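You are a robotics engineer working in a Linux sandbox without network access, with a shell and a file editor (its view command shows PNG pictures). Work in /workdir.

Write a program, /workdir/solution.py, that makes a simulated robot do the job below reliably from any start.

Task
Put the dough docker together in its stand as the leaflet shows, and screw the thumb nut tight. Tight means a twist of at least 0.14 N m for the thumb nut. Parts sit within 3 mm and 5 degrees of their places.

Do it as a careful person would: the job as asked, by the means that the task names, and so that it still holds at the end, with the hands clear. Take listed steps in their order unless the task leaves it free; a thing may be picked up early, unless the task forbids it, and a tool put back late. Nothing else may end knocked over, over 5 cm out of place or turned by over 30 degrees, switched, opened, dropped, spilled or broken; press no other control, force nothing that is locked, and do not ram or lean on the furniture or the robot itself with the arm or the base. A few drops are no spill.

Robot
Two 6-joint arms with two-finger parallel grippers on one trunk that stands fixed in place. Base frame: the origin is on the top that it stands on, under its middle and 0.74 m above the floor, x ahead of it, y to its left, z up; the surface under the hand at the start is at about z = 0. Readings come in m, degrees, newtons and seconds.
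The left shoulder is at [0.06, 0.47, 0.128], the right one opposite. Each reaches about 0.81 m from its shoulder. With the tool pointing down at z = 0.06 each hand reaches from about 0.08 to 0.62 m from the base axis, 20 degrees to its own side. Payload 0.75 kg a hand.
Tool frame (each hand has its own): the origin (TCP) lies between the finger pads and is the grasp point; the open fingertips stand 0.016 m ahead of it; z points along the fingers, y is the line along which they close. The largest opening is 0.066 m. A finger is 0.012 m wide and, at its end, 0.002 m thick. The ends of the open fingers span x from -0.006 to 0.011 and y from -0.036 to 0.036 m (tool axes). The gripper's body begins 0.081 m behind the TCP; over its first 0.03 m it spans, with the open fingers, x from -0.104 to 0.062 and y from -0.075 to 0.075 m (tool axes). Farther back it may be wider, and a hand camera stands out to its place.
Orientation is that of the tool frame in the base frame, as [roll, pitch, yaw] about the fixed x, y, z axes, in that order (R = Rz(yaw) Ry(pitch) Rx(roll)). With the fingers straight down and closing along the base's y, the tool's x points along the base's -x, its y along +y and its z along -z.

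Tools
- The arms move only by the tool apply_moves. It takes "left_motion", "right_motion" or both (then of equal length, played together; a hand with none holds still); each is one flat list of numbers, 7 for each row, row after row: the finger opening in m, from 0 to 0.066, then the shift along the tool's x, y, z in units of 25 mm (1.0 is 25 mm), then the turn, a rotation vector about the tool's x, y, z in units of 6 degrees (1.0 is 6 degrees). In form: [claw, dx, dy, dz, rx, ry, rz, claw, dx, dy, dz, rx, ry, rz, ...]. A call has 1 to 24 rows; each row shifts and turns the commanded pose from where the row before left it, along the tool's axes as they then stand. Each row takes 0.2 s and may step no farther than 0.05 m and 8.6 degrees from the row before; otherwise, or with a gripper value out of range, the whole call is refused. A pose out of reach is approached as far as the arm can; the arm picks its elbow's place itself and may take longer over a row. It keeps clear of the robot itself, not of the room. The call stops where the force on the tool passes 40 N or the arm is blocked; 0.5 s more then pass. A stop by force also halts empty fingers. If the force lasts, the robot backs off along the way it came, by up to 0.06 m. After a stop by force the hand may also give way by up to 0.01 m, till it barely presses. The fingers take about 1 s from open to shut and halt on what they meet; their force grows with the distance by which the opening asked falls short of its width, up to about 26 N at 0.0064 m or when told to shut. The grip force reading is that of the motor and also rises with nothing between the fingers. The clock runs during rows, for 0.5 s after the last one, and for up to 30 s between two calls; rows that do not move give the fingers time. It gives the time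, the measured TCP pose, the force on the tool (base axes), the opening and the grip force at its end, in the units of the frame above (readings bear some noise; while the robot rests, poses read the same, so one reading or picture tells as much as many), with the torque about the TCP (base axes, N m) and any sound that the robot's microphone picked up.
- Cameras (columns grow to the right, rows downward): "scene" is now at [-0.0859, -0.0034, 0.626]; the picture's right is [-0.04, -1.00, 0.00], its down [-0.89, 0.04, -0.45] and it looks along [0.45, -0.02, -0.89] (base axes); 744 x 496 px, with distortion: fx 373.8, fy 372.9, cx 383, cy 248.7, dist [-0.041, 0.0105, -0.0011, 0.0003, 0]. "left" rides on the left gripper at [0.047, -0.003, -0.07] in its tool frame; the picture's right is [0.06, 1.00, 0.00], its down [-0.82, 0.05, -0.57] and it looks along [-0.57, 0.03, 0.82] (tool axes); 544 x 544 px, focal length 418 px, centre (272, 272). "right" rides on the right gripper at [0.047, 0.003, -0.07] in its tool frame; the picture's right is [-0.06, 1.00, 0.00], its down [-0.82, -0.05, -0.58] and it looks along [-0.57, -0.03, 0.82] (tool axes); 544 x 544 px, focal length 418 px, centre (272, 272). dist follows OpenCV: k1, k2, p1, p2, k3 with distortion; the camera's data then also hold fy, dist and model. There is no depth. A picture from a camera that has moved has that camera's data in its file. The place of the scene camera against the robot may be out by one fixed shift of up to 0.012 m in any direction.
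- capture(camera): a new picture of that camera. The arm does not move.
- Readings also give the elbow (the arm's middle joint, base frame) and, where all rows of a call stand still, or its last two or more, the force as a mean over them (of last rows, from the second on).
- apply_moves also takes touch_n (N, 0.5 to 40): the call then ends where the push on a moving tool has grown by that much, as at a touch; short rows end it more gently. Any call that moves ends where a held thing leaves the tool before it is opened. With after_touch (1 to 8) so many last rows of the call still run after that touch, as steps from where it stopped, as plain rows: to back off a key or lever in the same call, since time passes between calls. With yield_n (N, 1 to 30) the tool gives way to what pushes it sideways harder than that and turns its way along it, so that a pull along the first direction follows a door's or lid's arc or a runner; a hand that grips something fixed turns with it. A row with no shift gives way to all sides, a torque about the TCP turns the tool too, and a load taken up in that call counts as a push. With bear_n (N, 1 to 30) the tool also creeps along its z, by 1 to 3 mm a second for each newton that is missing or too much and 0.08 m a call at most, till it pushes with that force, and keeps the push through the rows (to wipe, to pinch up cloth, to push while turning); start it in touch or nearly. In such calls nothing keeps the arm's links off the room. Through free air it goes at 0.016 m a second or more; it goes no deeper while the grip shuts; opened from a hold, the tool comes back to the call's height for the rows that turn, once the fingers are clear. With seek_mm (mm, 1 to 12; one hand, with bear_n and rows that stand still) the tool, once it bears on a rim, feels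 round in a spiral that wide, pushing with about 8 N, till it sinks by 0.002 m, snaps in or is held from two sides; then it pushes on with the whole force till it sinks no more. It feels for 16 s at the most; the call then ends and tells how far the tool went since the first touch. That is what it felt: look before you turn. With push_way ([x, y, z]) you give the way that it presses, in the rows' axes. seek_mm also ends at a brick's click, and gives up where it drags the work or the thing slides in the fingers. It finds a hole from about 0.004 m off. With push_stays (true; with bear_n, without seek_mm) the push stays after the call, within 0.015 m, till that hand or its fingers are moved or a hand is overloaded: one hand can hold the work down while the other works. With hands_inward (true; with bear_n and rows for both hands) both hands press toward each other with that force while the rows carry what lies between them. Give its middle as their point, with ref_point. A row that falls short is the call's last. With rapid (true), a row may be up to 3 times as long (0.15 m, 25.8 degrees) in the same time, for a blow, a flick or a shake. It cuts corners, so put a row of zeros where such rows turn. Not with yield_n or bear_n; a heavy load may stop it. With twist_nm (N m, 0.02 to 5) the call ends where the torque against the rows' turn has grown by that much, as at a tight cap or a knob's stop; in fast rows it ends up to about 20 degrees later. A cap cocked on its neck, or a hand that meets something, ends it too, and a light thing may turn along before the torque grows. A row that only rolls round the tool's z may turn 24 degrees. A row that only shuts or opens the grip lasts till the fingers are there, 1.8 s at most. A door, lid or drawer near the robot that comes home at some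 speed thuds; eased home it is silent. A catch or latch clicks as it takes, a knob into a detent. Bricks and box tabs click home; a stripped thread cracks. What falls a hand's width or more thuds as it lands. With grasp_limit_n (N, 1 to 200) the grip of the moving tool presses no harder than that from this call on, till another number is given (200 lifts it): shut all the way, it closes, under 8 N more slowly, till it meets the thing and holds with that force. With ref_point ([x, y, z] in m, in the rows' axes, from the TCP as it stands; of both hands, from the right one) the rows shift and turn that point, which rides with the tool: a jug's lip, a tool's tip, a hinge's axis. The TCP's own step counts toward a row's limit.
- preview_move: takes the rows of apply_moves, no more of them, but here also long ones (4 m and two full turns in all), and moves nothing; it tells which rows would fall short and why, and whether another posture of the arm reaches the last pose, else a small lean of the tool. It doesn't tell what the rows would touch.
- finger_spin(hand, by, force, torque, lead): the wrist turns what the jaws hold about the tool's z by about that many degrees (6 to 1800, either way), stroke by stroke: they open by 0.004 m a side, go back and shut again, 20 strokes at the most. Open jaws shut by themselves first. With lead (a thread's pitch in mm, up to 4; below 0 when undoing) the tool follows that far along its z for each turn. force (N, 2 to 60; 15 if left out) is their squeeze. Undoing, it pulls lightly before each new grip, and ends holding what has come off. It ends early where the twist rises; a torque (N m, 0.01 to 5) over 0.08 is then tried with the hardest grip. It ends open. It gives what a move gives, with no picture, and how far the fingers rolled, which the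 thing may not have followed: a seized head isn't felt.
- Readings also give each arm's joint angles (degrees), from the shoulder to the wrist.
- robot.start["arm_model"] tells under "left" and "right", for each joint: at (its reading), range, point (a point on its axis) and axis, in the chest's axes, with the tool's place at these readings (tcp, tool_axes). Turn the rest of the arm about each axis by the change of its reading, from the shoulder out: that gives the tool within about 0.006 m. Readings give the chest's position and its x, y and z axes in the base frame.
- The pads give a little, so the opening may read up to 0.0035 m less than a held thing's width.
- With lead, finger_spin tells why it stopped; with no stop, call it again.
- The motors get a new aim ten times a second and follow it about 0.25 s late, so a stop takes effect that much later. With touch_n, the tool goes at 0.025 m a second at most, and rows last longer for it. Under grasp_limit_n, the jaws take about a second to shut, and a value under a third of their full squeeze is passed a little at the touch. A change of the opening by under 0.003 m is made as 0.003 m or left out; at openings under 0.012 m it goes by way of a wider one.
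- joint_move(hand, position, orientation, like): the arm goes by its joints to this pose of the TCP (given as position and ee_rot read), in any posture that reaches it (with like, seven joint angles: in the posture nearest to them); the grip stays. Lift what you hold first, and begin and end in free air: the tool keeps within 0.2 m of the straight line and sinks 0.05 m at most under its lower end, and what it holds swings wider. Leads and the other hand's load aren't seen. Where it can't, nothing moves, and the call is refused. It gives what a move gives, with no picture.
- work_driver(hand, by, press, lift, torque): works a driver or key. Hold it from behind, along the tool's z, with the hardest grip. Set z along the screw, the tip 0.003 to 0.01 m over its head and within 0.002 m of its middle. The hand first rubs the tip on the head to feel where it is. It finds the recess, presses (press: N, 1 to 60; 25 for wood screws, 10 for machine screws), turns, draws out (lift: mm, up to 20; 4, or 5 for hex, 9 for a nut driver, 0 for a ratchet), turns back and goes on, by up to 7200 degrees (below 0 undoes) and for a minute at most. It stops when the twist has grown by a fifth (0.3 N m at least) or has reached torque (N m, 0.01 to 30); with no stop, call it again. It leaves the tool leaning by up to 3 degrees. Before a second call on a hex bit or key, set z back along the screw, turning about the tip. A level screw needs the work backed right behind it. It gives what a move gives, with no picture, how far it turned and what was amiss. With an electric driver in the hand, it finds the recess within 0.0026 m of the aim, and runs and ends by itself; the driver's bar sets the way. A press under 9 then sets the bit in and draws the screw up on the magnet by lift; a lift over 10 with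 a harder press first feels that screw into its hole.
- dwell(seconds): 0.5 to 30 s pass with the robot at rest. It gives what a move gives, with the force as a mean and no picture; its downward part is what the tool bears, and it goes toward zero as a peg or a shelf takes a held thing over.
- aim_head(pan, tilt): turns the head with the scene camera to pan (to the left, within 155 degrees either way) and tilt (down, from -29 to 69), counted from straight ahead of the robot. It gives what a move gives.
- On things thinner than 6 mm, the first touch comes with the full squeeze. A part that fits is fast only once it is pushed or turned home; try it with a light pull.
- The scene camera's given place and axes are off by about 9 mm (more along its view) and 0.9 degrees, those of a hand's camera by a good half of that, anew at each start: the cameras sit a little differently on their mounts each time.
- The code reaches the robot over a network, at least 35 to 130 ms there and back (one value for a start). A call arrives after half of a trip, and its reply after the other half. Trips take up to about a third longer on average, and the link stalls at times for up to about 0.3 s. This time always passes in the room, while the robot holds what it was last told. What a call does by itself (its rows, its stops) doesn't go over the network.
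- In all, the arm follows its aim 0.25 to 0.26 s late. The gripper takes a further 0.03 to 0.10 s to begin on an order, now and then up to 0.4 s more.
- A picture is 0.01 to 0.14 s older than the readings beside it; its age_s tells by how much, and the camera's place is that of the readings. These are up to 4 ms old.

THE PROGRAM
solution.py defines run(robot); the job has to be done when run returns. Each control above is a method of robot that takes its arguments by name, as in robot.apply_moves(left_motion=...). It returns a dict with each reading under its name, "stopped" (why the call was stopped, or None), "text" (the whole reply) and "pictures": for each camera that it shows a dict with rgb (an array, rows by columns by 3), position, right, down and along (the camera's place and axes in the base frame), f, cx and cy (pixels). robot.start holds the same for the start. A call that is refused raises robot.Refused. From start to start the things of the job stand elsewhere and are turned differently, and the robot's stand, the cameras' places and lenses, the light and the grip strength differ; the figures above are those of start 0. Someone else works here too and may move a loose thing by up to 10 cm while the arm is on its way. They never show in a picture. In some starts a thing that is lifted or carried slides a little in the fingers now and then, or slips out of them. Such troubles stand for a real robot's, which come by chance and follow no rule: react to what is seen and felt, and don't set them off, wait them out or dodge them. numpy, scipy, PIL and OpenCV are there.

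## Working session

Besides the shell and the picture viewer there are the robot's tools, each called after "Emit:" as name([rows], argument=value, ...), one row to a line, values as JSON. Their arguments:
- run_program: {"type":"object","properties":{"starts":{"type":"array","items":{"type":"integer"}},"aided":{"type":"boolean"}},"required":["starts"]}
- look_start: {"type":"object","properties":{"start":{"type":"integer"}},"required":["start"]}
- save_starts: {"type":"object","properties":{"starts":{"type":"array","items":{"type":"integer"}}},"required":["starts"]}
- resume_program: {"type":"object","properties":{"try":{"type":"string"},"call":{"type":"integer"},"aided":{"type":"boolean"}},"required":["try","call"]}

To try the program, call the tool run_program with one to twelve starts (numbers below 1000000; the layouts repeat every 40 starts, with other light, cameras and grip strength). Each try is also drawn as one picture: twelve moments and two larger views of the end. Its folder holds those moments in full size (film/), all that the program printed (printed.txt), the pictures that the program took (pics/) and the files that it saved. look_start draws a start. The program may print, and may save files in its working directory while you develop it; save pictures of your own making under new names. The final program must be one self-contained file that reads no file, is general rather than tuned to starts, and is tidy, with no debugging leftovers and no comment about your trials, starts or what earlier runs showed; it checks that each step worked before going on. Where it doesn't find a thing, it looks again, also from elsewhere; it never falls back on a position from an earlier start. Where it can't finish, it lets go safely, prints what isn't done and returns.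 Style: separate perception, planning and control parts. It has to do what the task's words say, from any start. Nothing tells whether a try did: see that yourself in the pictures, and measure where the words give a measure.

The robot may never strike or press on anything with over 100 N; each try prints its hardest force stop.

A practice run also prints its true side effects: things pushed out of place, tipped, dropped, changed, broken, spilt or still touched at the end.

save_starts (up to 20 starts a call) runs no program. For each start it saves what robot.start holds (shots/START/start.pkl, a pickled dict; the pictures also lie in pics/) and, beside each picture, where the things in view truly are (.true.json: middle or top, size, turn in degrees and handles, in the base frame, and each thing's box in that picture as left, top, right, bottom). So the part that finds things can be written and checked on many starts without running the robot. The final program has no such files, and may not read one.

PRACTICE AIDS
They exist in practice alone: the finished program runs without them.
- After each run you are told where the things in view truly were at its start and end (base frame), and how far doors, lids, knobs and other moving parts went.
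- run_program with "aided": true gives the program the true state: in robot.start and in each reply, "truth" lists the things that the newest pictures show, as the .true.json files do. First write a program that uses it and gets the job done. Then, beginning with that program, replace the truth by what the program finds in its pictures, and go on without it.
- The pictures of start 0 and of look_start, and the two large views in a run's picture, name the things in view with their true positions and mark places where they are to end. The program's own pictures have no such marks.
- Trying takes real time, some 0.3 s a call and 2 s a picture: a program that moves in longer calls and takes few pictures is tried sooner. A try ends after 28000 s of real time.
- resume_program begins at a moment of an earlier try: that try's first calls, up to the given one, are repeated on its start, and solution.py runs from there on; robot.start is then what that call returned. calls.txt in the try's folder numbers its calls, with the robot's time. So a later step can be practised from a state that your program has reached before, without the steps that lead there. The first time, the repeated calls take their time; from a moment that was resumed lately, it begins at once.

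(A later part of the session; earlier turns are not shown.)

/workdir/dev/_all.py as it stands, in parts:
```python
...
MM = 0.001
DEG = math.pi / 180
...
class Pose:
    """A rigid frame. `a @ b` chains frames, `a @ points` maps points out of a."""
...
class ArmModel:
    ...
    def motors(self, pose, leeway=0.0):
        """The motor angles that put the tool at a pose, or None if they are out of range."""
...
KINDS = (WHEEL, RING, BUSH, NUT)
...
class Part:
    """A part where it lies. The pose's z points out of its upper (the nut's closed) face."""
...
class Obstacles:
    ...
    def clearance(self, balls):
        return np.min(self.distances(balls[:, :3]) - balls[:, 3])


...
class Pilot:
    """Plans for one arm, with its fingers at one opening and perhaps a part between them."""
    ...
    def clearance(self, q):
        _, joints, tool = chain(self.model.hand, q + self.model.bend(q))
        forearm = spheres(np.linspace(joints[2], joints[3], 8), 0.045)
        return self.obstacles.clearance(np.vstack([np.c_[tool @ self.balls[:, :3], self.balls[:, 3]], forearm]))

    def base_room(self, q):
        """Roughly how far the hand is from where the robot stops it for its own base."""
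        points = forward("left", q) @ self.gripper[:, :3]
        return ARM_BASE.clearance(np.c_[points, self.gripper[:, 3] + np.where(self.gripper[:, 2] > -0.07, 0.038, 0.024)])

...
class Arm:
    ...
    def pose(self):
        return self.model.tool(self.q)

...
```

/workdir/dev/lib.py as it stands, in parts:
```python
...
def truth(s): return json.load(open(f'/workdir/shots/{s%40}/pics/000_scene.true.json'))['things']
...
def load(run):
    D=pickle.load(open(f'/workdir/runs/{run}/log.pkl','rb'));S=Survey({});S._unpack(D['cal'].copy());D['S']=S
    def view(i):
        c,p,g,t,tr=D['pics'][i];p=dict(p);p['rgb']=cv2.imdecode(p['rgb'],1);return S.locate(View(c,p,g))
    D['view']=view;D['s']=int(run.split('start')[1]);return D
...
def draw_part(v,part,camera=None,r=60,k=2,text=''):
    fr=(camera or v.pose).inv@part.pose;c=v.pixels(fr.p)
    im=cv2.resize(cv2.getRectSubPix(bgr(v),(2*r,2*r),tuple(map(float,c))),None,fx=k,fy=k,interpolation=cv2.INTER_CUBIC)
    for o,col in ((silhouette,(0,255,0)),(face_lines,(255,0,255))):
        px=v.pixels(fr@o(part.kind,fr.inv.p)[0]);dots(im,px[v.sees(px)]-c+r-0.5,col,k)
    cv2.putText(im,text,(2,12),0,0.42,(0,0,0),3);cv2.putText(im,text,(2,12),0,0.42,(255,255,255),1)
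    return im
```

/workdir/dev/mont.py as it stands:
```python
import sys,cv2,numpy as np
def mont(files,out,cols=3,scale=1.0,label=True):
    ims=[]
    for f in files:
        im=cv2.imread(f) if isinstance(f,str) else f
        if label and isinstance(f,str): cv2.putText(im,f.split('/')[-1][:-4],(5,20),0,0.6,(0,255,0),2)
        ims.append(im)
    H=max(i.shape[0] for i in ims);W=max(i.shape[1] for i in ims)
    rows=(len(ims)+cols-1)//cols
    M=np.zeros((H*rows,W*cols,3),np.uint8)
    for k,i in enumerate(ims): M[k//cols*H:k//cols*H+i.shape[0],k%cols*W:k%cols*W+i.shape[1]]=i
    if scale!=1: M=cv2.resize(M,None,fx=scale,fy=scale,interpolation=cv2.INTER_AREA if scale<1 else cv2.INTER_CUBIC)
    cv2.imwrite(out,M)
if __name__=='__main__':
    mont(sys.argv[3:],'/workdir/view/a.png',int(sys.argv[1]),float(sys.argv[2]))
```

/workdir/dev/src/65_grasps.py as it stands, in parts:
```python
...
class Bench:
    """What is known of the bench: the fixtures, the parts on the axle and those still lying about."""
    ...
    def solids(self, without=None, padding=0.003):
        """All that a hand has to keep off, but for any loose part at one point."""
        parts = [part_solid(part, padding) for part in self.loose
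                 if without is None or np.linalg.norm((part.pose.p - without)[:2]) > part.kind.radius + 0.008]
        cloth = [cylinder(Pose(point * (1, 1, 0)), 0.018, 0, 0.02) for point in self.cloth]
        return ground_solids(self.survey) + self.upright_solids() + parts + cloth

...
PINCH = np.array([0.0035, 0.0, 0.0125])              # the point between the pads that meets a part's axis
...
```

```bash
cd /workdir/runs; ls -ld --time-style=full-iso 021_start80/{solution.py,film.png} 022_start82/{solution.py,film.png} | cut -c30-; cd ../dev; python3 ev.py 21 | cut -c1-230; python3 ev.py 22 | cut -c1-230
```

```text
447 1970-01-01 00:00:00.000000000 +0000 021_start80/film.png
193 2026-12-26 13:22:13.746675803 +0000 021_start80/solution.py
803 1970-01-01 00:00:00.000000000 +0000 022_start82/film.png
193 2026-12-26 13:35:26.317342763 +0000 022_start82/solution.py
104 #19 | 0 thumb nut [ 110. -353. 14.  27  | False 36.0 [ 71 3 136 -4 81 -3.] | ag [-0.9 -1.3 1.9] s0.48 | 25.4  21.3  21.1 | p[ 5.2 0.3 11.3]  22.0  19.8 s0.60 gap 25.1 |  tilt 15 | 
104 #24 | 0 end bush [ 120.5 -204.5 14.  0 s | True 48.0 [ 57 -9 140 31 49 80.] | ag [-1. 0.6 -0.5] s0.90 | 30.7  23.8  -0.2 | p[ 1.7 -0. 15.1]  24.4  0.1 s0.89 gap 30.0 | ] tilt 0 | 
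105 #19 | 0 spacer ring [ -34. -264.5 14  39  | False 31.0 [ 71 -10 152 52 59 43.] | ag [-1.1 0. -0.9] s0.87 | 20.2  81.0  -0.2 | p[ 1.5 -0. 12.6]  80.9  0.5 s0.85 gap 19.7 |  tilt 30 | 
105 #24 | 0 pin wheel [ 12.5 221.5 14.  0 s | False 62.0 [ 68 -3 141 45 61 43.] | ag [0.6 0.4 2.3] s0.76 | 51.7  39.0  0.3 | p[ 3.3 -0. 12.4]  38.1  0.1 s0.75 gap 51.2 | ] tilt 0 | 
105 #29 | 0 end bush [ 23. -197. 14.  0 s | True 48.0 [ 68 -9 146 52 48 68.] | ag [ 0.3 -0.8 1.3] s0.83 | 31.5  36.0  -0.1 | p[ 1.9 0. 13.6]  35.2  -0.2 s0.86 gap 30.9 | ] tilt 0 | 
105 #34 | 0 end bush [ 104. -168.5 14.  22  | True 48.0 [ 69 -8 123 16 64 135.] | ag [-0.3 0.3 1.1] s0.79 | 30.9  30.3  -0.4 | p[ 3.6 0.1 14.3]  30.1  -0.5 s0.82 gap 30.4 | ] tilt 0 | 
106 #19 | 0 spacer ring [ -29.5 -179. 14  38  | False 31.0 [ 72 -0 146 70 56 -135.] | ag [-0.5 0.1 -4.1] s0.84 | 20.4  -86.7  0.1 | p[ 3.8 -0.1 11.5]  -85.1  0.0 s0.73 gap 19.6 |  tilt 30 | 
106 #24 | 0 spacer ring [ -11.5 -302. 14  44  | False 31.0 [ 72 1 142 33 75 38.] | ag [-0.3 -0.4 -1. ] s0.81 | 20.4  87.2  0.1 | p[ 1.3 -0.1 15. ]  87.8  -0.2 s0.80 gap 19.6 |  tilt 45 | 
106 #29 | 0 pin wheel [-14.5 304. 14.  0 s | False 62.0 [ 71 -0 142 36 74 30.] | ag [-0. -0.2 1.4] s0.74 | 51.8  45.3  0.4 | p[ 3. -0. 13.2]  45.2  0.2 s0.70 gap 51.1 | ] tilt 0 | 
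106 #34 | 0 thumb nut [ 249.5 -155. 14.  89  |  | ag  |   |  |  |  thumb nut where one seemed to lie
106 #37 | 0 thumb nut [264.5 -96.5 14.  0 s | True 42.0 [ 47 6 130 59 28 89.] | ag [-0.4 1. 1.1] s0.76 | 25.2  36.0  0.7 | p[ 3.9 0. 12.8]  35.7  1.0 s0.87 gap 24.8 | ] tilt 0 | 
106 #42 | 0 spacer ring [ 122. -311. 14.  39  | True 37.0 [ 66 -24 149 3 59 -32.] | ag [-0.5 -0.7 0.5] s0.82 | 20.0  42.0  0.3 | p[ 1.7 -0.1 13.7]  41.3  1.8 s0.74 gap 19.2 | ] tilt 0 | 
110 #19 | 0 spacer ring [ 3.5 -317. 14.  42  | False 31.0 [ 69 -2 144 30 74 -6.] | ag [-0.5 -1.6 -1.5] s0.87 | 21.1  69.3  -10.2 | p[ 1.3 0. 14.6]  71.2  -11.4 s0.84 gap 20.5 |  tilt 30 | 
110 #24 | 0 pin wheel [ 3.5 298. 14.  0 s | False 62.0 [ 68 -6 144 35 71 33.] | ag [-0.4 -0.1 0.1] s0.76 | 51.8  39.1  0.2 | p[ 4.2 -0.1 14.8]  39.2  -0.3 s0.78 gap 51.2 | ] tilt 0 | anded pose is now the measured one
110 #29 | 0 end bush [ 2. -218. 14.  0 s | True 48.0 [ 67 -10 150 56 52 51.] | ag [-0.8 -0.7 -1.9] s0.83 | 31.3  41.5  -0.3 | p[-0.7 -0. 15.3]  42.3  0.1 s0.85 gap 30.7 | ] tilt 0 | 
110 #34 | 0 pin wheel [ 24.5 214. 14.  0 s | False 62.0 [ 67 -9 145 46 54 61.] | ag [-0.2 0.1 0.3] s0.73 | 51.5  32.7  -0.1 | p[ 3. -0. 13.1]  33.0  -0.6 s0.71 gap 51.2 | ] tilt 0 | 
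110 #39 | 0 spacer ring [ 228.5 -302. 14  36  | True 37.0 [ 41 -16 143 6 48 -59.] | ag [-0.8 -1.1 -0.5] s0.78 | 20.5  30.6  -0.1 | p[ 4.2 0. 13.7]  31.3  -0.1 s0.87 gap 20.1 | ] tilt 0 | 
110 #44 | 0 spacer ring [ 234.5 -156.5 1  0 s | True 37.0 [ 47 13 110 25 67 55.] | ag [ 0.1 1.4 -1.7] s0.91 | 19.8  24.0  0.1 | p[ 2.6 -0. 15. ]  25.3  0.8 s0.86 gap 19.2 | ] tilt 0 | 
111 #19 | 0 spacer ring [ -38.5 -215. 14  90  | False 31.0 [ 73 6 139 55 67 -144.] | ag [ 0.9 -0.6 -2.7] s0.71 | 21.5  38.9  -10.9 | p[ 4.2 0.1 11.7]  40.4  -9.3 s0.78 gap 20.8 |  tilt 15 | 
111 #24 | 0 pin wheel [ 6.5 181. 14.  0 s | False 62.0 [ 68 -4 147 64 48 53.] | ag [0.5 0. 0.9] s0.83 | 51.5  45.2  -0.4 | p[ 3.1 -0. 13.5]  44.1  -1.2 s0.76 gap 51.2 | ] tilt 0 | 
111 #29 | 0 pin wheel [ 6.5 302.5 14.  0 s | False 62.0 [ 68 -7 146 32 69 36.] | ag [0.1 0.2 1.4] s0.83 | 51.0  39.5  0.5 | p[ 3.3 -0.1 12.6]  38.5  0.1 s0.80 gap 50.4 | ] tilt 0 | 
111 #34 | 0 end bush [ 228.5 -326. 14.  26  | True 48.0 [ 39 -10 138 3 58 -91.] | ag [-1.8 -0.3 -1. ] s0.64 | 27.4  23.4  0.1 |  |  | the fingers missed the end bush
111 #38 | 0 end bush [ 227. -327.5 14.  18  | True 48.0 [ 45 -11 139 -5 57 -39.] | ag [-0.6 -0.2 -0.2] s0.84 | 30.7  24.9  0.1 | p[ 4.2 -0. 13. ]  24.1  -0.9 s0.89 gap 30.1 | ] tilt 0 | 
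111 #43 | 0 end bush [ 27.5 -159.5 14.  18  | True 48.0 [ 73 1 127 39 64 87.] | ag [-0. -0.3 -0.7] s0.74 | 31.0  41.4  -0.2 | p[ 2.2 0.1 15.2]  40.6  0.5 s0.84 gap 30.4 | ] tilt 0 | 
115 #19 | 0 thumb nut [ 237.5 -197. 14.  89  | False 36.0 [ 47 -8 138 24 35 127.] | ag [-0.2 0.6 -0.4] s0.62 | 25.2  110.7  -0.2 | p[ 4.3 -0.1 12.2]  110.7  0.1 s0.77 gap 24.9 |  tilt 70 | 
115 #24 | 0 pin wheel [ 29. 139. 14.  27  | False 62.0 [ 68 8 131 52 57 42.] | ag [-1.1 0.8 0.8] s0.78 | 51.6  68.8  0.0 | p[ 5.8 -0.1 14.6]  65.4  -1.0 s0.75 gap 51.0 |  tilt 15 | 
115 #29 | 0 spacer ring [ 303.5 -236. 14  35  | True 37.0 [ 41 7 116 5 62 -134.] | ag [-0.6 -0.1 -1.2] s0.85 | 19.8  30.9  -0.6 | p[ 4.1 -0. 14.1]  30.7  -0.4 s0.81 gap 19.2 | ] tilt 0 | 
115 #34 | 0 spacer ring [ 300.5 -285.5 1  0 s | True 37.0 [ 28 13 110 13 79 25.] | ag [-0.9 0.8 -1.2] s0.80 | 20.4  24.2  -0.0 | p[ 4. -0. 13.1]  25.3  0.4 s0.84 gap 19.8 | ] tilt 0 | 
115 #39 | 0 spacer ring [ 165.5 -200. 14  33  | True 37.0 [ 66 -9 131 4 57 156.] | ag [-0.2 0.4 -0.1] s0.77 | 20.4  36.0  -0.1 | p[ 3.7 0.3 11.7]  35.4  0.6 s0.89 gap 20.1 | ] tilt 0 | 
115 #44 | 0 end bush [ 63.5 -206. 14.  26  | True 48.0 [ 70 -11 142 30 50 118.] | ag [-0.7 0.4 -0.6] s0.72 | 31.2  41.0  -0.3 | p[ 4.3 0.1 14.5]  40.1  -0.3 s0.84 gap 30.3 | ] tilt 0 | 
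118 #19 | 0 spacer ring [ -34. -218. 14.  35  | False 31.0 [ 69 -0 147 61 63 -154.] | ag [-2.8 -0.2 -5.9] s0.69 | 20.2  -87.0  0.1 | p[ 6.3 -0. 11.4]  -85.6  0.6 s0.74 gap 19.6 |  tilt 30 | 
118 #24 | 0 spacer ring [ 251. -210.5 14  34  | True 37.0 [ 53 5 119 0 60 -127.] | ag [ 0.2 -0.2 -0.4] s0.84 | 20.7  29.8  -0.1 | p[ 3.3 -0. 14. ]  30.1  -0.1 s0.85 gap 19.9 | ] tilt 0 | 
118 #29 | 0 spacer ring [ 71. -152. 14.  47  | False 31.0 [ 69 -5 138 40 44 112.] | ag [ 0.3 0.2 -3.1] s0.86 | 20.2  69.6  0.1 | p[ 1.3 -0. 14.9]  70.0  1.2 s0.84 gap 19.6 |  tilt 30 | 
80 #19 | 0 pin wheel [-25. 212.5 14.  25  | False 62.0 [ 71 -2 145 55 58 37.] | ag [-0.2 0.4 -0.4] s0.71 | 51.5  68.9  -0.4 | p[ 3. -0.3 13.1]  68.2  -0.2 s0.65 gap 51.2 |  tilt 30 | 
80 #24 | 0 spacer ring [ -25. -309.5 14  46  | False 31.0 [ 73 3 141 39 78 -134.] | ag [-0.7 -1.4 -3.8] s0.69 | 19.8  -92.5  -0.1 | p[ 6.6 0.7 11.1]  -85.9  1.6 s0.46 gap 19.2 |  tilt 30 | g does not sit well in the fingers
80 #29 | 0 thumb nut [ 5. -170. 14.  0 s | True 42.0 [ 68 -1 139 57 56 55.] | ag [ 0.5 -0.7 2.5] s0.72 | 25.7  40.9  0.2 | p[ 3.1 -0.2 12.6]  36.0  1.5 s0.62 gap 25.3 | ] tilt 0 | 
80 #34 | 0 pin wheel [-10. 305.5 14.  0 s | False 62.0 [ 71 -7 146 34 70 32.] | ag [0.2 0.8 1.2] s0.63 | 51.0  39.7  0.3 | p[ 4. -0.2 13.3]  39.7  0.8 s0.72 gap 50.8 | ] tilt 0 | 
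80 #39 | 0 end bush [ 86. -155. 14.  19  | True 48.0 [ 68 -7 132 30 50 119.] | ag [-0.3 0.5 0.7] s0.70 | 31.5  35.6  -0.2 | p[ 3.4 -0. 13.9]  36.1  0.0 s0.77 gap 30.5 | ] tilt 0 | 
84 #19 | 0 pin wheel [-11.5 292. 14.  0 s | False 62.0 [ 71 -7 146 37 68 39.] | ag [ 0.3 -0.4 2. ] s0.71 | 51.2  39.2  0.1 | p[ 3.1 -0.1 11.6]  38.9  0.4 s0.71 gap 50.8 | ] tilt 0 | 
84 #24 | 0 spacer ring [ -11.5 -201.5 1  0 s | True 31.0 [ 72 -1 140 51 58 53.] | ag [ 0.2 -1.2 -0.2] s0.80 | 20.4  40.9  -0.2 | p[ 2. -0. 13.8]  40.0  0.3 s0.79 gap 19.6 | ] tilt 0 | 
84 #29 | 0 pin wheel [ -1. 181. 14.  0 s | False 62.0 [ 72 -6 145 57 49 62.] | ag [0.3 0.1 1.9] s0.69 | 51.6  38.9  0.1 | p[ 2.7 -0.1 12.9]  38.7  -0.1 s0.66 gap 51.2 | ] tilt 0 | 
84 #34 | 0 end bush [ 8. -279.5 14.  0 s | True 48.0 [ 66 -11 148 38 64 46.] | ag [-0.2 0. 0.3] s0.84 | 31.2  36.1  -0.6 | p[ 2.6 -0. 15.6]  35.5  -0.7 s0.82 gap 30.8 | ] tilt 0 | 
84 #39 | 0 spacer ring [ 203. -329. 14.  89  | False 31.0 [ 40 -16 144 7 55 -52.] | ag [-0.2 -0.5 -0.1] s0.77 | 20.4  87.4  0.1 | p[ 5. -0.1 14.1]  86.9  0.3 s0.74 gap 19.6 | tilt 150 | 
84 #44 | 0 spacer ring [ 249.5 -303.5 1  34  | True 37.0 [ 40 -7 134 2 56 -135.] | ag [ 4.5 -3.1 -3.3] s0.12 |   |  |  | cer ring is no longer where it was
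87 #19 | 0 pin wheel [-25. 256. 14.  21  | False 62.0 [ 70 -14 156 58 54 -138.] | ag [-0.2 -0.9 -1.4] s0.77 | 51.4  -62.9  0.1 | p[ 4.6 0.5 12.2]  -63.5  0.0 s0.55 gap 51.1 |  tilt 15 | 
87 #24 | 0 end bush [ -13. -315.5 14.  32  | False 42.0 [ 72 -4 146 31 72 -4.] | ag [-0.8 -1. -1.9] s0.79 | 30.7  62.9  0.1 | p[ 1.7 0. 14. ]  62.7  0.8 s0.87 gap 30.0 |  tilt 15 | 
87 #29 | 0 thumb nut [ 227. -158. 14.  27  | True 42.0 [ 62 3 116 0 57 151.] | ag [0.1 0.9 1.3] s0.69 | 25.8  30.5  -0.2 | p[ 4.1 -0. 14. ]  31.2  -0.7 s0.74 gap 25.1 | ] tilt 0 | 
87 #34 | 0 pin wheel [216.5 136. 14.  21  | True 66.0 [ 62 12 110 4 62 135.] | ag [ 0.3 -1.8 -0.2] s0.63 | 50.0  20.5  0.4 | p[ 4. -0.1 13.8]  21.5  -0.6 s0.65 gap 49.6 | ] tilt 0 | 
91 #19 | 0 thumb nut [ -34. -191. 14.  29  | False 36.0 [ 71 7 137 59 68 -145.] | ag [-0.1 -1.7 -2.5] s0.63 | 25.2  -80.5  0.1 | p[ 5.6 -0. 11.4]  -81.4  -0.1 s0.80 gap 24.8 |  tilt 30 | 
91 #24 | 0 pin wheel [-23.5 197.5 14.  26  | False 62.0 [ 73 3 138 55 61 44.] | ag [-0.4 0.6 -0.7] s0.75 | 51.6  69.4  0.4 | p[ 2.7 -0.1 15. ]  67.5  0.3 s0.72 gap 51.2 |  tilt 15 | 
91 #29 | 0 spacer ring [ 5. -318.5 14.  43  | False 31.0 [ 72 -7 144 29 74 -12.] | ag [-0.4 -0.8 -2.7] s0.84 | 20.7  69.0  -0.1 | p[ 3.2 -0.1 14. ]  67.5  4.9 s0.82 gap 20.5 |  tilt 30 | 
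91 #34 | 0 spacer ring [ 249.5 -296. 14  43  | True 37.0 [ 41 -8 135 3 56 -138.] | ag [-0.7 -0.4 -1.2] s0.83 | 20.4  40.9  0.3 | p[ 5.1 -0. 14.8]  34.1  1.6 s0.86 gap 19.8 | ] tilt 0 | 
91 #39 | 0 spacer ring [ 144.5 -324.5 1  90  | False 31.0 [ 54 -15 144 6 64 -33.] | ag [-0.3 -0.8 -1.6] s0.84 | 20.2  99.9  -0.2 | p[ 3.5 -0.1 13.4]  98.7  -0.2 s0.90 gap 19.6 | tilt 150 | 
93 #19 | 0 end bush [ -16. -162.5 14.  20  | False 42.0 [ 71 9 136 63 60 -119.] | ag [ 0.2 2. -4.7] s0.71 | 31.0  -63.1  -0.3 | p[ 6.7 -0.1 14.4]  -62.6  -0.3 s0.77 gap 30.4 |  tilt 15 | 
93 #24 | 0 pin wheel [ 0.5 241. 14.  0 s | False 62.0 [ 69 -4 143 40 64 47.] | ag [-0.2 -0.4 0.7] s0.77 | 51.6  39.7  0.0 | p[ 2.9 -0. 12.8]  39.4  0.2 s0.71 gap 51.3 | ] tilt 0 | 
93 #29 | 0 thumb nut [ 245. -285.5 14.  25  | True 42.0 [ 48 -7 133 -5 50 22.] | ag [-1.6 -0.1 -0.5] s0.49 | 28.4  23.8  -1.0 |  |  | the fingers missed the thumb nut
93 #33 | 0 thumb nut [ 245. -284. 14.  89  | True 42.0 [ 28 23 108 20 91 -159.] | ag [ 3.7 0.6 -1.3] s0.77 | 25.2  41.2  0.1 | p[ 3. -0.1 12.3]  37.5  0.9 s0.69 gap 24.9 | ] tilt 0 | 
93 #38 | 0 spacer ring [ 233. -179. 14.  46  | True 37.0 [ 59 6 112 2 64 -124.] | ag [ 2.7 0.5 -1.5] s0.83 | 20.0  41.3  -0.5 | p[ 4.2 -0. 12.4]  35.5  0.8 s0.87 gap 19.1 | ] tilt 0 | 
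108 #19 | 0 spacer ring [ 21.5 -348.5 14  89  | False 31.0 [ 73 -13 148 23 73 -24.] | ag [ 0.3 -0.6 -0.3] s0.78 | 19.8  111.9  -0.3 | p[ 4.1 -0.3 14.3]  112.2  -1.0 s0.72 gap 19.2 | tilt 165 | 
108 #24 | 0 pin wheel [155. 98.5 14.  0 s | True 66.0 [69 18 89 11 86 34.] | ag [-0.5 -0.1 1. ] s0.85 | 49.9  14.7  -0.2 | p[ 4.9 -0. 12.8]  15.4  -0.3 s0.71 gap 49.3 | ] tilt 0 | 
108 #29 | 0 spacer ring [ 237.5 -353. 14  43  | True 37.0 [ 28 -17 143 9 54 -57.] | ag [-0.3 -0.4 0.1] s0.80 | 20.5  41.3  0.2 | p[ 5.7 -0. 13.8]  33.4  -0.1 s0.91 gap 19.8 | ] tilt 0 | 
108 #34 | 0 spacer ring [ 293. -263. 14.  31  | True 37.0 [ 40 -1 121 4 62 -131.] | ag [ 0.1 0.7 -0.3] s0.84 | 20.5  30.0  -0.2 | p[ 3.6 -0. 12.6]  30.0  -0.2 s0.90 gap 19.8 | ] tilt 0 | 
109 #19 | 0 spacer ring [ -28. -311. 14.  34  |  | ag  |   |  |  | ther hand can take the spacer ring
109 #25 | 0 spacer ring [ -28. -311. 14.  33  |  | ag  |   |  |  | ther hand can take the spacer ring
114 #19 | 0 end bush [ -29.5 -297.5 14.  22  |  | ag  |   |  |  | neither hand can take the end bush
131 #19 | 0 thumb nut [ -32.5 -191. 14.  29  | False 36.0 [ 70 6 138 60 68 -146.] | ag [ 1.5 -0.2 -1.1] s0.53 | 25.3  -80.6  -0.3 | p[ 6.4 0.1 15.3]  -82.1  -0.3 s0.55 gap 24.8 |  tilt 30 | 
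131 #24 | 0 pin wheel [-22. 196. 14.  26  | False 62.0 [ 73 2 138 55 60 44.] | ag [-0.3 0.8 -0.9] s0.79 | 44.8  68.8  0.4 |  |  | the fingers missed the pin wheel
131 #28 | 0 pin wheel [-29.5 194.5 14.  21  | False 62.0 [ 73 4 137 58 63 -139.] | ag [ 0.3 0.3 -3.2] s0.75 | 51.4  -69.3  0.2 | p[ 6.5 -0.1 14.5]  -69.5  0.0 s0.81 gap 51.1 |  tilt 15 | 
131 #33 | 0 spacer ring [ 5. -320. 14.  44  | False 31.0 [ 71 -7 145 29 73 -13.] | ag [-0.5 -0.8 -2.1] s0.82 | 20.6  69.4  -0.0 | p[ 2.8 -0.1 13.7]  69.9  -0.6 s0.86 gap 19.8 |  tilt 30 | 
131 #38 | 0 spacer ring [ 146. -326. 14.  89  | False 31.0 [ 58 -16 144 4 63 -29.] | ag [-0.3 -0.8 -1.1] s0.78 | 20.3  99.0  -0.2 | p[ 4.4 -0.1 12.6]  98.2  0.1 s0.88 gap 19.4 | tilt 150 | 
131 #43 | 0 spacer ring [ 249.5 -296. 14  45  | True 37.0 [ 38 -8 135 7 56 -146.] | ag [-0.4 -0.1 -0.7] s0.85 | 20.5  41.3  0.3 | p[ 3.7 -0. 13.5]  39.8  1.0 s0.89 gap 19.8 | ] tilt 0 | 
146 #19 | 0 spacer ring [ -29.5 -179. 14  38  | False 31.0 [ 72 -1 146 71 55 -135.] | ag [-1.6 -0. -4.9] s0.79 | 20.6  -86.1  0.3 | p[ 3.9 0. 12.6]  -86.7  -3.3 s0.75 gap 19.9 |  tilt 30 | 
146 #24 | 0 spacer ring [ -13. -302. 14.  44  | False 31.0 [ 71 -1 142 34 75 37.] | ag [-1. -1.1 -2.2] s0.83 | 19.9  86.9  0.4 | p[ 1. -0. 12.8]  83.5  -0.8 s0.84 gap 19.4 |  tilt 45 | 
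146 #29 | 0 pin wheel [-14.5 304. 14.  0 s | False 62.0 [ 72 -1 142 37 73 30.] | ag [0.3 0.2 0.9] s0.77 | 51.6  45.2  0.4 | p[ 3. -0. 12.8]  44.5  0.0 s0.73 gap 51.1 | ] tilt 0 | 
146 #34 | 0 thumb nut [ 246.5 -155. 14.  31  | True 42.0 [ 58 10 111 1 62 -130.] | ag [0.9 0.3 0.9] s0.77 | 25.2  29.9  0.3 | p[ 5.2 -0.1 13.1]  30.1  0.2 s0.67 gap 24.7 | ] tilt 0 | 
146 #39 | 0 spacer ring [ 120.5 -314. 14  69  |  | ag  |   |  |  | pacer ring where one seemed to lie
146 #42 | 0 spacer ring [ 141.5 -356. 14  0 s | True 37.0 [ 54 -9 142 -0 73 -5.] | ag [-1.3 -1.6 0.4] s0.85 | 20.4  23.7  0.1 | p[ 3.5 -0. 14.5]  23.6  0.1 s0.92 gap 19.7 | ] tilt 0 | 
82 #19 | 0 spacer ring [ 15.5 -326. 14.  89  | False 31.0 [ 70 -12 148 25 70 -43.] | ag [ 0.2 -0.3 -2. ] s0.74 | 19.6  98.8  0.0 | p[ 4.1 -0.1 19.9]  97.9  -0.8 s0.80 gap 18.5 |  | anded pose is now the measured one
82 #24 | 0 spacer ring [ 101. -315.5 14  0 s | True 37.0 [ 71 -6 136 2 73 6.] | ag [-0.4 -1.1 0.2] s0.89 | 20.4  23.4  0.0 | p[ 3.8 -0. 14.9]  23.6  0.4 s0.87 gap 19.6 | ] tilt 0 | 
82 #29 | 0 spacer ring [ 108.5 -158. 14  37  | False 31.0 [ 66 -4 136 32 42 118.] | ag [-0.8 0.1 0.5] s0.82 | 20.7  57.3  0.7 | p[ 3. -0.1 14.8]  60.2  -0.8 s0.85 gap 19.6 |  tilt 15 | 
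82 #34 | 0 spacer ring [ 53. -147.5 14.  0 s | False 31.0 [ 69 -7 139 46 45 95.] | ag [-0.3 -0.5 -0.5] s0.80 | 20.7  33.0  -10.2 | p[ 0.9 0.4 17.4]  31.8  -7.8 s0.84 gap 19.6 | ] tilt 0 | 
83 #19 | 0 thumb nut [ 12.5 -303.5 14.  23  | False 36.0 [ 68 -10 147 27 70 38.] | ag [-0.3 -0.5 -0.2] s0.85 | 25.7  57.0  -0.4 | p[ 3.7 -0. 12.6]  55.8  0.8 s0.82 gap 25.3 |  tilt 15 | 
83 #24 | 0 end bush [ 17. -155. 14.  19  | False 42.0 [ 70 3 135 51 56 61.] | ag [-1. -0.2 -2.8] s0.77 | 30.2  56.8  -0.2 | p[ 3.6 -0. 12.5]  55.8  0.9 s0.84 gap 29.8 |  tilt 15 | 
83 #29 | 0 pin wheel [ 26. 304. 14.  23  | False 62.0 [ 70 -10 144 24 69 45.] | ag [-0.4 -0.4 -0. ] s0.70 | 51.6  51.1  0.0 | p[ 3.1 -0.1 13.1]  51.2  0.7 s0.66 gap 51.2 |  tilt 15 | 
83 #34 | 0 spacer ring [ 218. -318.5 14  44  | True 37.0 [ 42 -17 143 1 52 -53.] | ag [-0.8 -1.5 0.6] s0.75 | 20.5  41.0  0.3 | p[ 4.4 -0. 13.2]  37.7  0.2 s0.88 gap 19.9 | ] tilt 0 | 
88 #19 | 0 spacer ring [ 113. -209. 14.  80  |  | ag  |   |  |  | pacer ring where one seemed to lie
88 #22 | 0 spacer ring [ 120.5 -116. 14  0 s | False 31.0 [ 72 11 113 13 61 70.] | ag [-1.8 0.4 -2.3] s0.85 | 19.9  10.2  -0.3 | p[ 2.7 0. 14.5]  11.5  0.3 s0.86 gap 19.2 | ] tilt 0 | 
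90 #19 | 0 spacer ring [ 5. -318.5 14.  37  | False 31.0 [ 75 -9 146 29 70 -6.] | ag [-0.7 0.2 -0.9] s0.83 | 19.8  63.1  0.0 | p[ 1.9 -0. 13.6]  63.9  -0.9 s0.75 gap 19.1 |  tilt 15 | 
90 #24 | 0 pin wheel [ 5. 278.5 14.  0 s | False 62.0 [ 70 5 136 30 77 26.] | ag [-0.4 0.2 -0.6] s0.76 | 51.5  45.6  -0.2 | p[ 2.9 -0. 13.7]  45.9  -0.8 s0.75 gap 51.2 | ] tilt 0 | 
90 #29 | 0 end bush [ 8. -243.5 14.  0 s | True 48.0 [ 68 -16 153 50 51 57.] | ag [-0.4 -0.3 0.8] s0.84 | 30.0  35.7  -0.1 | p[ 1.4 -0. 14.5]  35.4  -0.3 s0.80 gap 29.7 | ] tilt 0 | 
90 #34 | 0 spacer ring [ 249.5 -308. 14  0 s | True 37.0 [ 58 -19 151 -31 38 -100.] | ag [0.7 0.6 0.9] s0.84 | 20.5  24.9  0.5 | p[ 2.3 -0. 15.6]  24.1  0.6 s0.79 gap 19.8 | ] tilt 0 | 
90 #39 | 0 spacer ring [ 249.5 -186.5 1  38  | True 37.0 [ 56 5 119 4 55 -136.] | ag [0.6 0.3 0.6] s0.82 | 19.8  36.1  -0.1 | p[ 3.3 0. 11. ]  39.0  0.3 s0.80 gap 19.1 | ] tilt 0 | 
90 #44 | 0 end bush [ 239. -255.5 14.  0 s | True 48.0 [ 71 -3 133 -26 56 -66.] | ag [ 0.8 0.6 -0.4] s0.84 | 31.0  24.2  0.2 | p[ 2.4 0. 14.6]  25.0  2.1 s0.80 gap 30.4 | ] tilt 0 | 
95 #19 | 0 pin wheel [-19. 275.5 14.  24  | False 62.0 [ 69 -2 146 41 69 36.] | ag [-0.4 -0.3 -0.3] s0.74 | 51.7  69.3  0.5 | p[ 4.2 -0.2 13.8]  68.9  0.5 s0.70 gap 51.3 |  tilt 30 | 
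95 #24 | 0 spacer ring [ -29.5 -308. 14  37  |  | ag  |   |  |  | ther hand can take the spacer ring
95 #27 | 0 spacer ring [ -29.5 -308. 14  36  |  | ag  |   |  |  | ther hand can take the spacer ring
95 #30 | 0 spacer ring [ -29.5 -308. 14  37  |  | ag  |   |  |  | ther hand can take the spacer ring
98 #19 | 0 pin wheel [ -2.5 275.5 14.  0 s | False 62.0 [ 68 2 139 33 75 29.] | ag [-0. -0.2 0.8] s0.69 | 51.5  45.1  0.3 | p[ 2.1 -0.1 12. ]  45.7  1.1 s0.68 gap 51.2 | ] tilt 0 | 
98 #24 | 0 spacer ring [ 14. -186.5 14.  0 s | True 37.0 [ 71 7 129 41 64 38.] | ag [ 0.1 -0.1 -2. ] s0.74 | 20.5  41.1  -0.3 | p[ 1.5 -0.1 13.6]  39.6  1.2 s0.82 gap 19.8 | ] tilt 0 | 
98 #29 | 0 pin wheel [ 15.5 199. 14.  0 s | False 62.0 [ 68 -5 144 49 55 53.] | ag [0.1 0.2 1. ] s0.60 | 51.5  38.9  -0.1 | p[ 3.7 -0.1 12.4]  38.4  0.2 s0.62 gap 51.2 | ] tilt 0 | 
98 #34 | 0 pin wheel [137. 145. 14.  0 s | True 66.0 [ 70 8 104 7 82 36.] | ag [-0.7 -0.8 1.5] s0.71 | 50.2  14.8  -0.3 | p[ 3.8 -0.1 12.1]  16.1  -0.2 s0.67 gap 49.5 | ] tilt 0 | 
98 #39 | 0 spacer ring [ 198.5 -329. 14  89  | False 31.0 [ 37 -29 155 14 39 -65.] | ag [-0.1 -0.9 0.1] s0.88 | 20.5  74.5  0.2 | p[ 3.2 -0. 13.1]  72.8  0.6 s0.83 gap 19.8 |  tilt 30 | 
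98 #44 | 0 spacer ring [ 93.5 -156.5 14  44  | False 31.0 [ 68 -6 131 25 49 126.] | ag [-0.1 -0. -2.8] s0.82 | 20.1  56.7  0.3 | p[ 4.7 0. 13.5]  55.5  -0.2 s0.80 gap 19.5 |  tilt 15 | 
99 #19 | 0 thumb nut [ -11.5 -168.5 14.  0 s | False 36.0 [ 70 7 141 67 61 -138.] | ag [ 0.9 -1. -2.6] s0.60 | 25.5  -56.2  0.4 | p[ 8.6 0.1 14.3]  -55.8  -0.8 s0.79 gap 24.9 | ] tilt 0 | 
99 #24 | 0 end bush [ -8.5 -308. 14.  0 s | False 42.0 [ 70 3 141 31 77 -151.] | ag [ 0.6 -1.1 -1.6] s0.78 | 30.2  -51.1  0.3 | p[ 6.5 0. 14.4]  -51.0  -0.1 s0.78 gap 29.4 | ] tilt 0 | 
99 #29 | 0 pin wheel [ 14. 274. 14.  0 s | False 62.0 [ 68 -2 140 33 69 34.] | ag [0. 0.2 0.6] s0.79 | 51.5  39.3  0.4 | p[ 3.1 -0. 13.3]  38.9  -0.0 s0.76 gap 51.2 | ] tilt 0 | 
99 #34 | 0 spacer ring [ 165.5 -312.5 1  0 s | True 37.0 [ 72 -4 135 -15 69 -19.] | ag [ 0.1 -1. 1.4] s0.80 | 19.6  24.6  -0.0 | p[ 2.9 0. 14.2]  24.4  -0.0 s0.91 gap 19.0 | ] tilt 0 | 
99 #39 | 0 end bush [ 84.5 -320. 14.  21  | True 48.0 [ 69 -10 142 6 68 1.] | ag [-0.6 -1. 0.8] s0.80 | 31.6  41.7  -0.1 | p[ 2.9 -0. 13.3]  40.6  -0.8 s0.81 gap 30.8 | ] tilt 0 | 
```

```bash
cd /workdir/dev
for s in 95 109 114; do grep -E "inspect|not allowed|no route" ../runs/022_start$s/say.txt | tail -32 | awk '{ $1="";$2="";print}' | sort | uniq -c | sort -rn | head -6; done; python3 - <<'EOF'
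from lib import *
for s in (15,29,34,24,13,3):
    print(s,[(t['name'][-4:],t['centre'],t['tilt']) for t in truth(s) if ('nut' in t['name'] and s in (24,13,3)) or (s in (15,29,34) and t['centre'][0]<-0.02 and t['centre'][1]<-0.29)])
ims=[]
for run in ('022_start95','022_start109','022_start114'):
    D=load(run);r=[r for r in D['rec'] if r['tag']=='inspect'][-1];kind=[k for k in KINDS if k.name==r['kind']][0]
    for i in (r['pic']-1,r['pic']): ims.append(draw_part(D['view'](i),Part(kind,Pose(*r['pose'])),r=130,k=1))
    print(run,r['pose'][1][:,2].round(2),D['S'].arms['right'].errors[:6]/DEG)
for run,n in (('021_start104',0),('021_start93',2),('022_start83',0)):
    D=load(run);r=[r for r in D['rec'] if r['tag']=='inspect'][n];kind=[k for k in KINDS if k.name==r['kind']][0]
    for i in (r['pic']-1,r['pic']): ims.append(draw_part(D['view'](i),Part(kind,Pose(*r['pose'])),r=65,k=2,text='%s %.2f'%(run[4:],r['support'])))
mont(ims,'/workdir/view/a.png',6)
EOF
```

```text
      1   not allowed right [ 75. -34. 152. 40. 73. -96.]
      1   not allowed right [ 73. -6. 149. 39. 70. -137.]
      1   not allowed right [ 73. -4. 148. 38. 71. 21.]
      1   not allowed right [ 72. -9. 153. 41. 67. -138.]
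      1   not allowed right [ 72. -8. 152. 41. 68. -159.]
      1   not allowed right [ 72. -8. 152. 40. 68. 52.]
      2   not allowed right [ 71. -10. 151. 37. 68. 50.]
      2   not allowed right [ 71. -10. 151. 37. 68. 28.]
      2   not allowed right [ 69. -5. 149. 38. 72. -145.]
      2   not allowed right [ 68. -6. 150. 39. 72. -156.]
      1   not allowed right [ 73. -2. 145. 35. 76. -163.]
      1   not allowed right [ 73. -12. 151. 37. 69. -128.]
      1   not allowed right [ 73. -7. 150. 38. 68. 19.]
      1   not allowed right [ 73. -3. 147. 38. 73. -128.]
      1   not allowed right [ 73. -10. 152. 39. 65. 43.]
      1   not allowed right [ 72. -9. 152. 39. 65. 31.]
      1   not allowed right [ 72. -7. 150. 38. 68. 19.]
      1   not allowed right [ 72. -16. 156. 42. 64. -123.]
15 [('ring', [-0.034, -0.311, 0.01], 36)]
29 [('ring', [-0.026, -0.315, 0.01], 34)]
34 [('bush', [-0.036, -0.302, 0.01], 22)]
24 [(' nut', [0.119, -0.364, 0.013], 27)]
13 [(' nut', [0.255, -0.283, 0.013], 90)]
3 [(' nut', [0.011, -0.31, 0.013], 23)]
022_start95 [-0.6  -0.01  0.8 ] [-1.1839  0.9612  0.0965  0.9761  0.5724 -3.142 ]
022_start109 [-0.55 -0.07  0.83] [-0.838   0.6123  0.3455  1.5416 -0.4264 -1.6216]
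022_start114 [-0.38  0.01  0.92] [-1.979  -0.3161  1.0141  3.7061 -1.0976 -2.6881]
```

View /workdir/view/a.png

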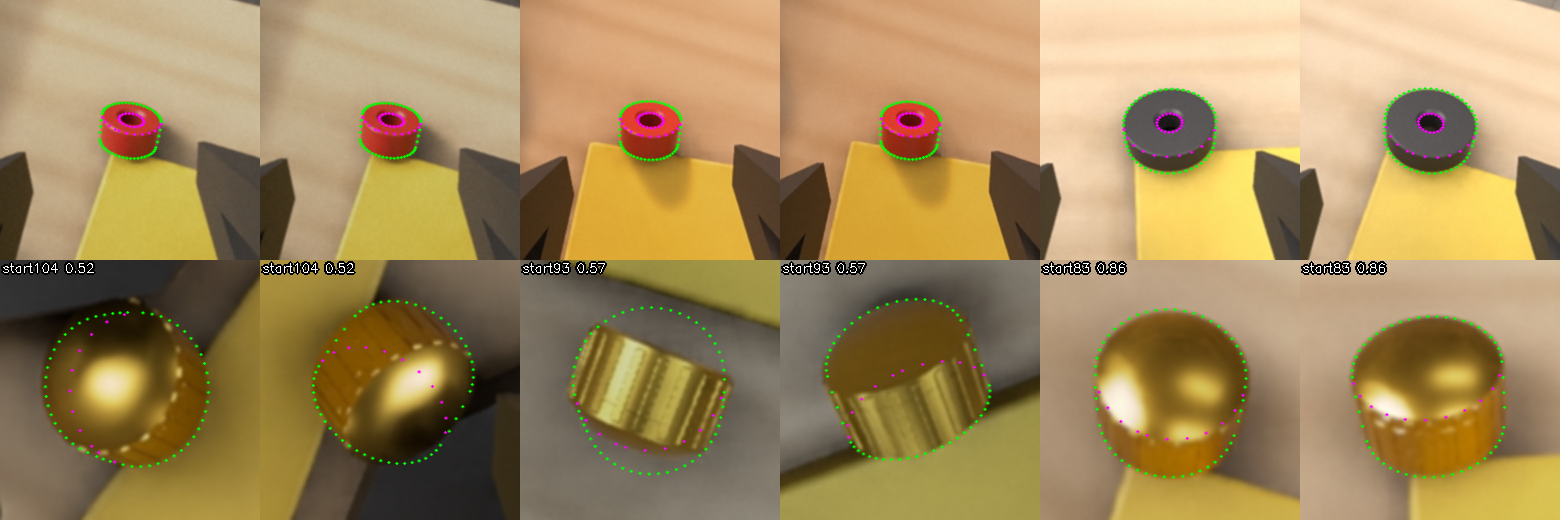

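```bash
cd /workdir/dev; cat > t27.py <<'EOF'
from lib import *
rng=np.random.default_rng(0)
for run in ('022_start95','022_start109','022_start114'):
    D=load(run);r=[r for r in D['rec'] if r['tag']=='inspect'][-1];kind=[k for k in KINDS if k.name==r['kind']][0]
    part=Part(kind,Pose(*r['pose']));S=D['S'];B=Bench(S);m=S.arms['right'];out=[]
    pil=Pilot(m,B.solids(),2*kind.radius+0.008);pil2=Pilot(m,B.solids(),kind.height+0.005)
    for R in Rotation.random(400000,random_state=1).as_matrix():
        if R[2,2]>-0.4 or R[0,2]>-0.5: continue
        sk=abs(math.asin(R[:,1]@part.pose.axis))/DEG
        if 32<sk<65: continue
        face=sk>60
        p=part.pose.p-R@(PINCH+(0,0,(kind.radius-0.001)*face))
        q=m.motors(Pose(p,R))
        if q is None: continue
        P=pil2 if face else pil
        c=P.clearance(q)
        if c>-0.006: out.append((P.base_room(q)/MM,c/MM,sk,R[2,1],R[2,0],*(q/DEG)))
    out=np.array(out);print(run,len(out))
    for lo,hi,cm in ((0,3,-3),(3,12,-3),(12,22,-3),(22,32,-3),(0,12,-6),(12,32,-6),(65,91,-3),(65,91,-6)):
        o=out[(out[:,2]>=lo)&(out[:,2]<hi)&(out[:,1]>cm)]
        if len(o): print('  skew',lo,hi,'clear>',cm,'n',len(o),'best',o[o[:,0].argmax()].round(1))
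EOF
python3 t27.py
```

```text
022_start95 1741
  skew 0 3 clear> -3 n 52 best [   8.4   -1.9    0.8    0.2   -0.8   75.5    6.6  147.4   41.6   67.9 -142.9]
  skew 3 12 clear> -3 n 209 best [  11.5   -2.     5.3    0.1   -0.8   75.6    7.2  147.    41.2   68.4 -149. ]
  skew 12 22 clear> -3 n 126 best [   9.2   -2.    17.    -0.1   -0.8   75.     6.9  147.6   41.7   68.1 -161.4]
  skew 22 32 clear> -3 n 25 best [ -3.3  -1.4  27.8   0.3   0.7  74.7   1.2 151.8  43.9  61.2   8. ]
  skew 0 12 clear> -6 n 349 best [  14.9   -5.9   10.5    0.3   -0.7   75.6    9.9  145.1   40.6   70.6 -133.6]
  skew 12 32 clear> -6 n 459 best [  14.8   -5.9   14.3   -0.    -0.8   75.2    9.8  145.5   40.7   70.7 -158.8]
  skew 65 91 clear> -3 n 767 best [ 30.8  -3.   69.3  -0.7  -0.4  74.5   8.6 144.2  37.8  72.2 148. ]
  skew 65 91 clear> -6 n 933 best [ 30.8  -3.   69.3  -0.7  -0.4  74.5   8.6 144.2  37.8  72.2 148. ]
022_start109 2142
  skew 0 3 clear> -3 n 88 best [  18.7   -2.2    2.9    0.1   -0.8   75.1    9.3  144.2   36.9   71.9 -150.8]
  skew 3 12 clear> -3 n 266 best [  17.6   -0.5    5.4    0.1   -0.8   75.2    8.4  144.8   37.    71.2 -153.1]
  skew 12 22 clear> -3 n 108 best [   8.3   -2.5   12.5    0.3   -0.7   74.4    5.3  147.3   38.8   68.4 -135.3]
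  skew 22 32 clear> -3 n 20 best [ -9.2  -2.9  22.6  -0.2   0.6  73.7  -9.1 157.4  43.5  55.8  59. ]
  skew 0 12 clear> -6 n 441 best [  20.8   -4.3    0.2    0.2   -0.8   75.2   10.5  143.4   36.6   72.9 -147.9]
  skew 12 32 clear> -6 n 580 best [  16.    -5.2   16.6    0.4   -0.7   74.6    9.2  144.6   37.6   71.6 -131.8]
  skew 65 91 clear> -3 n 949 best [ 35.4  -2.5  67.2  -0.7  -0.5  75.   10.4 141.2  33.2  75.4 146. ]
  skew 65 91 clear> -6 n 1121 best [ 35.4  -2.5  67.2  -0.7  -0.5  75.   10.4 141.2  33.2  75.4 146. ]
022_start114 1622
  skew 0 3 clear> -3 n 81 best [  17.4   -2.     2.8    0.1   -0.8   75.2    9.3  144.9   39.2   70.9 -149.9]
  skew 3 12 clear> -3 n 270 best [  15.9    0.6    8.8   -0.    -0.8   75.3    8.2  145.5   39.3   70.  -155.7]
  skew 12 22 clear> -3 n 113 best [  12.5    1.2   12.9   -0.1   -0.8   75.4    6.5  146.7   39.8   68.6 -159.4]
  skew 22 32 clear> -3 n 18 best [  4.6  -2.4  25.2   0.3   0.7  75.3   3.2 149.2  40.7  63.6   8.3]
  skew 0 12 clear> -6 n 472 best [  19.6   -4.4    1.5    0.1   -0.8   75.1   10.7  144.    38.9   72.1 -149.1]
  skew 12 32 clear> -6 n 432 best [  15.1   -3.3   13.8   -0.1   -0.8   74.5    9.7  145.    39.5   71.2 -162.2]
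  skew 65 91 clear> -3 n 579 best [ 42.   -0.6  69.4  -0.7  -0.3  75.5  11.7 139.2  32.8  77.1 137.3]
  skew 65 91 clear> -6 n 718 best [ 44.6  -5.9  71.2  -0.8  -0.3  75.2  13.9 137.9  32.6  78.9 136.1]
```

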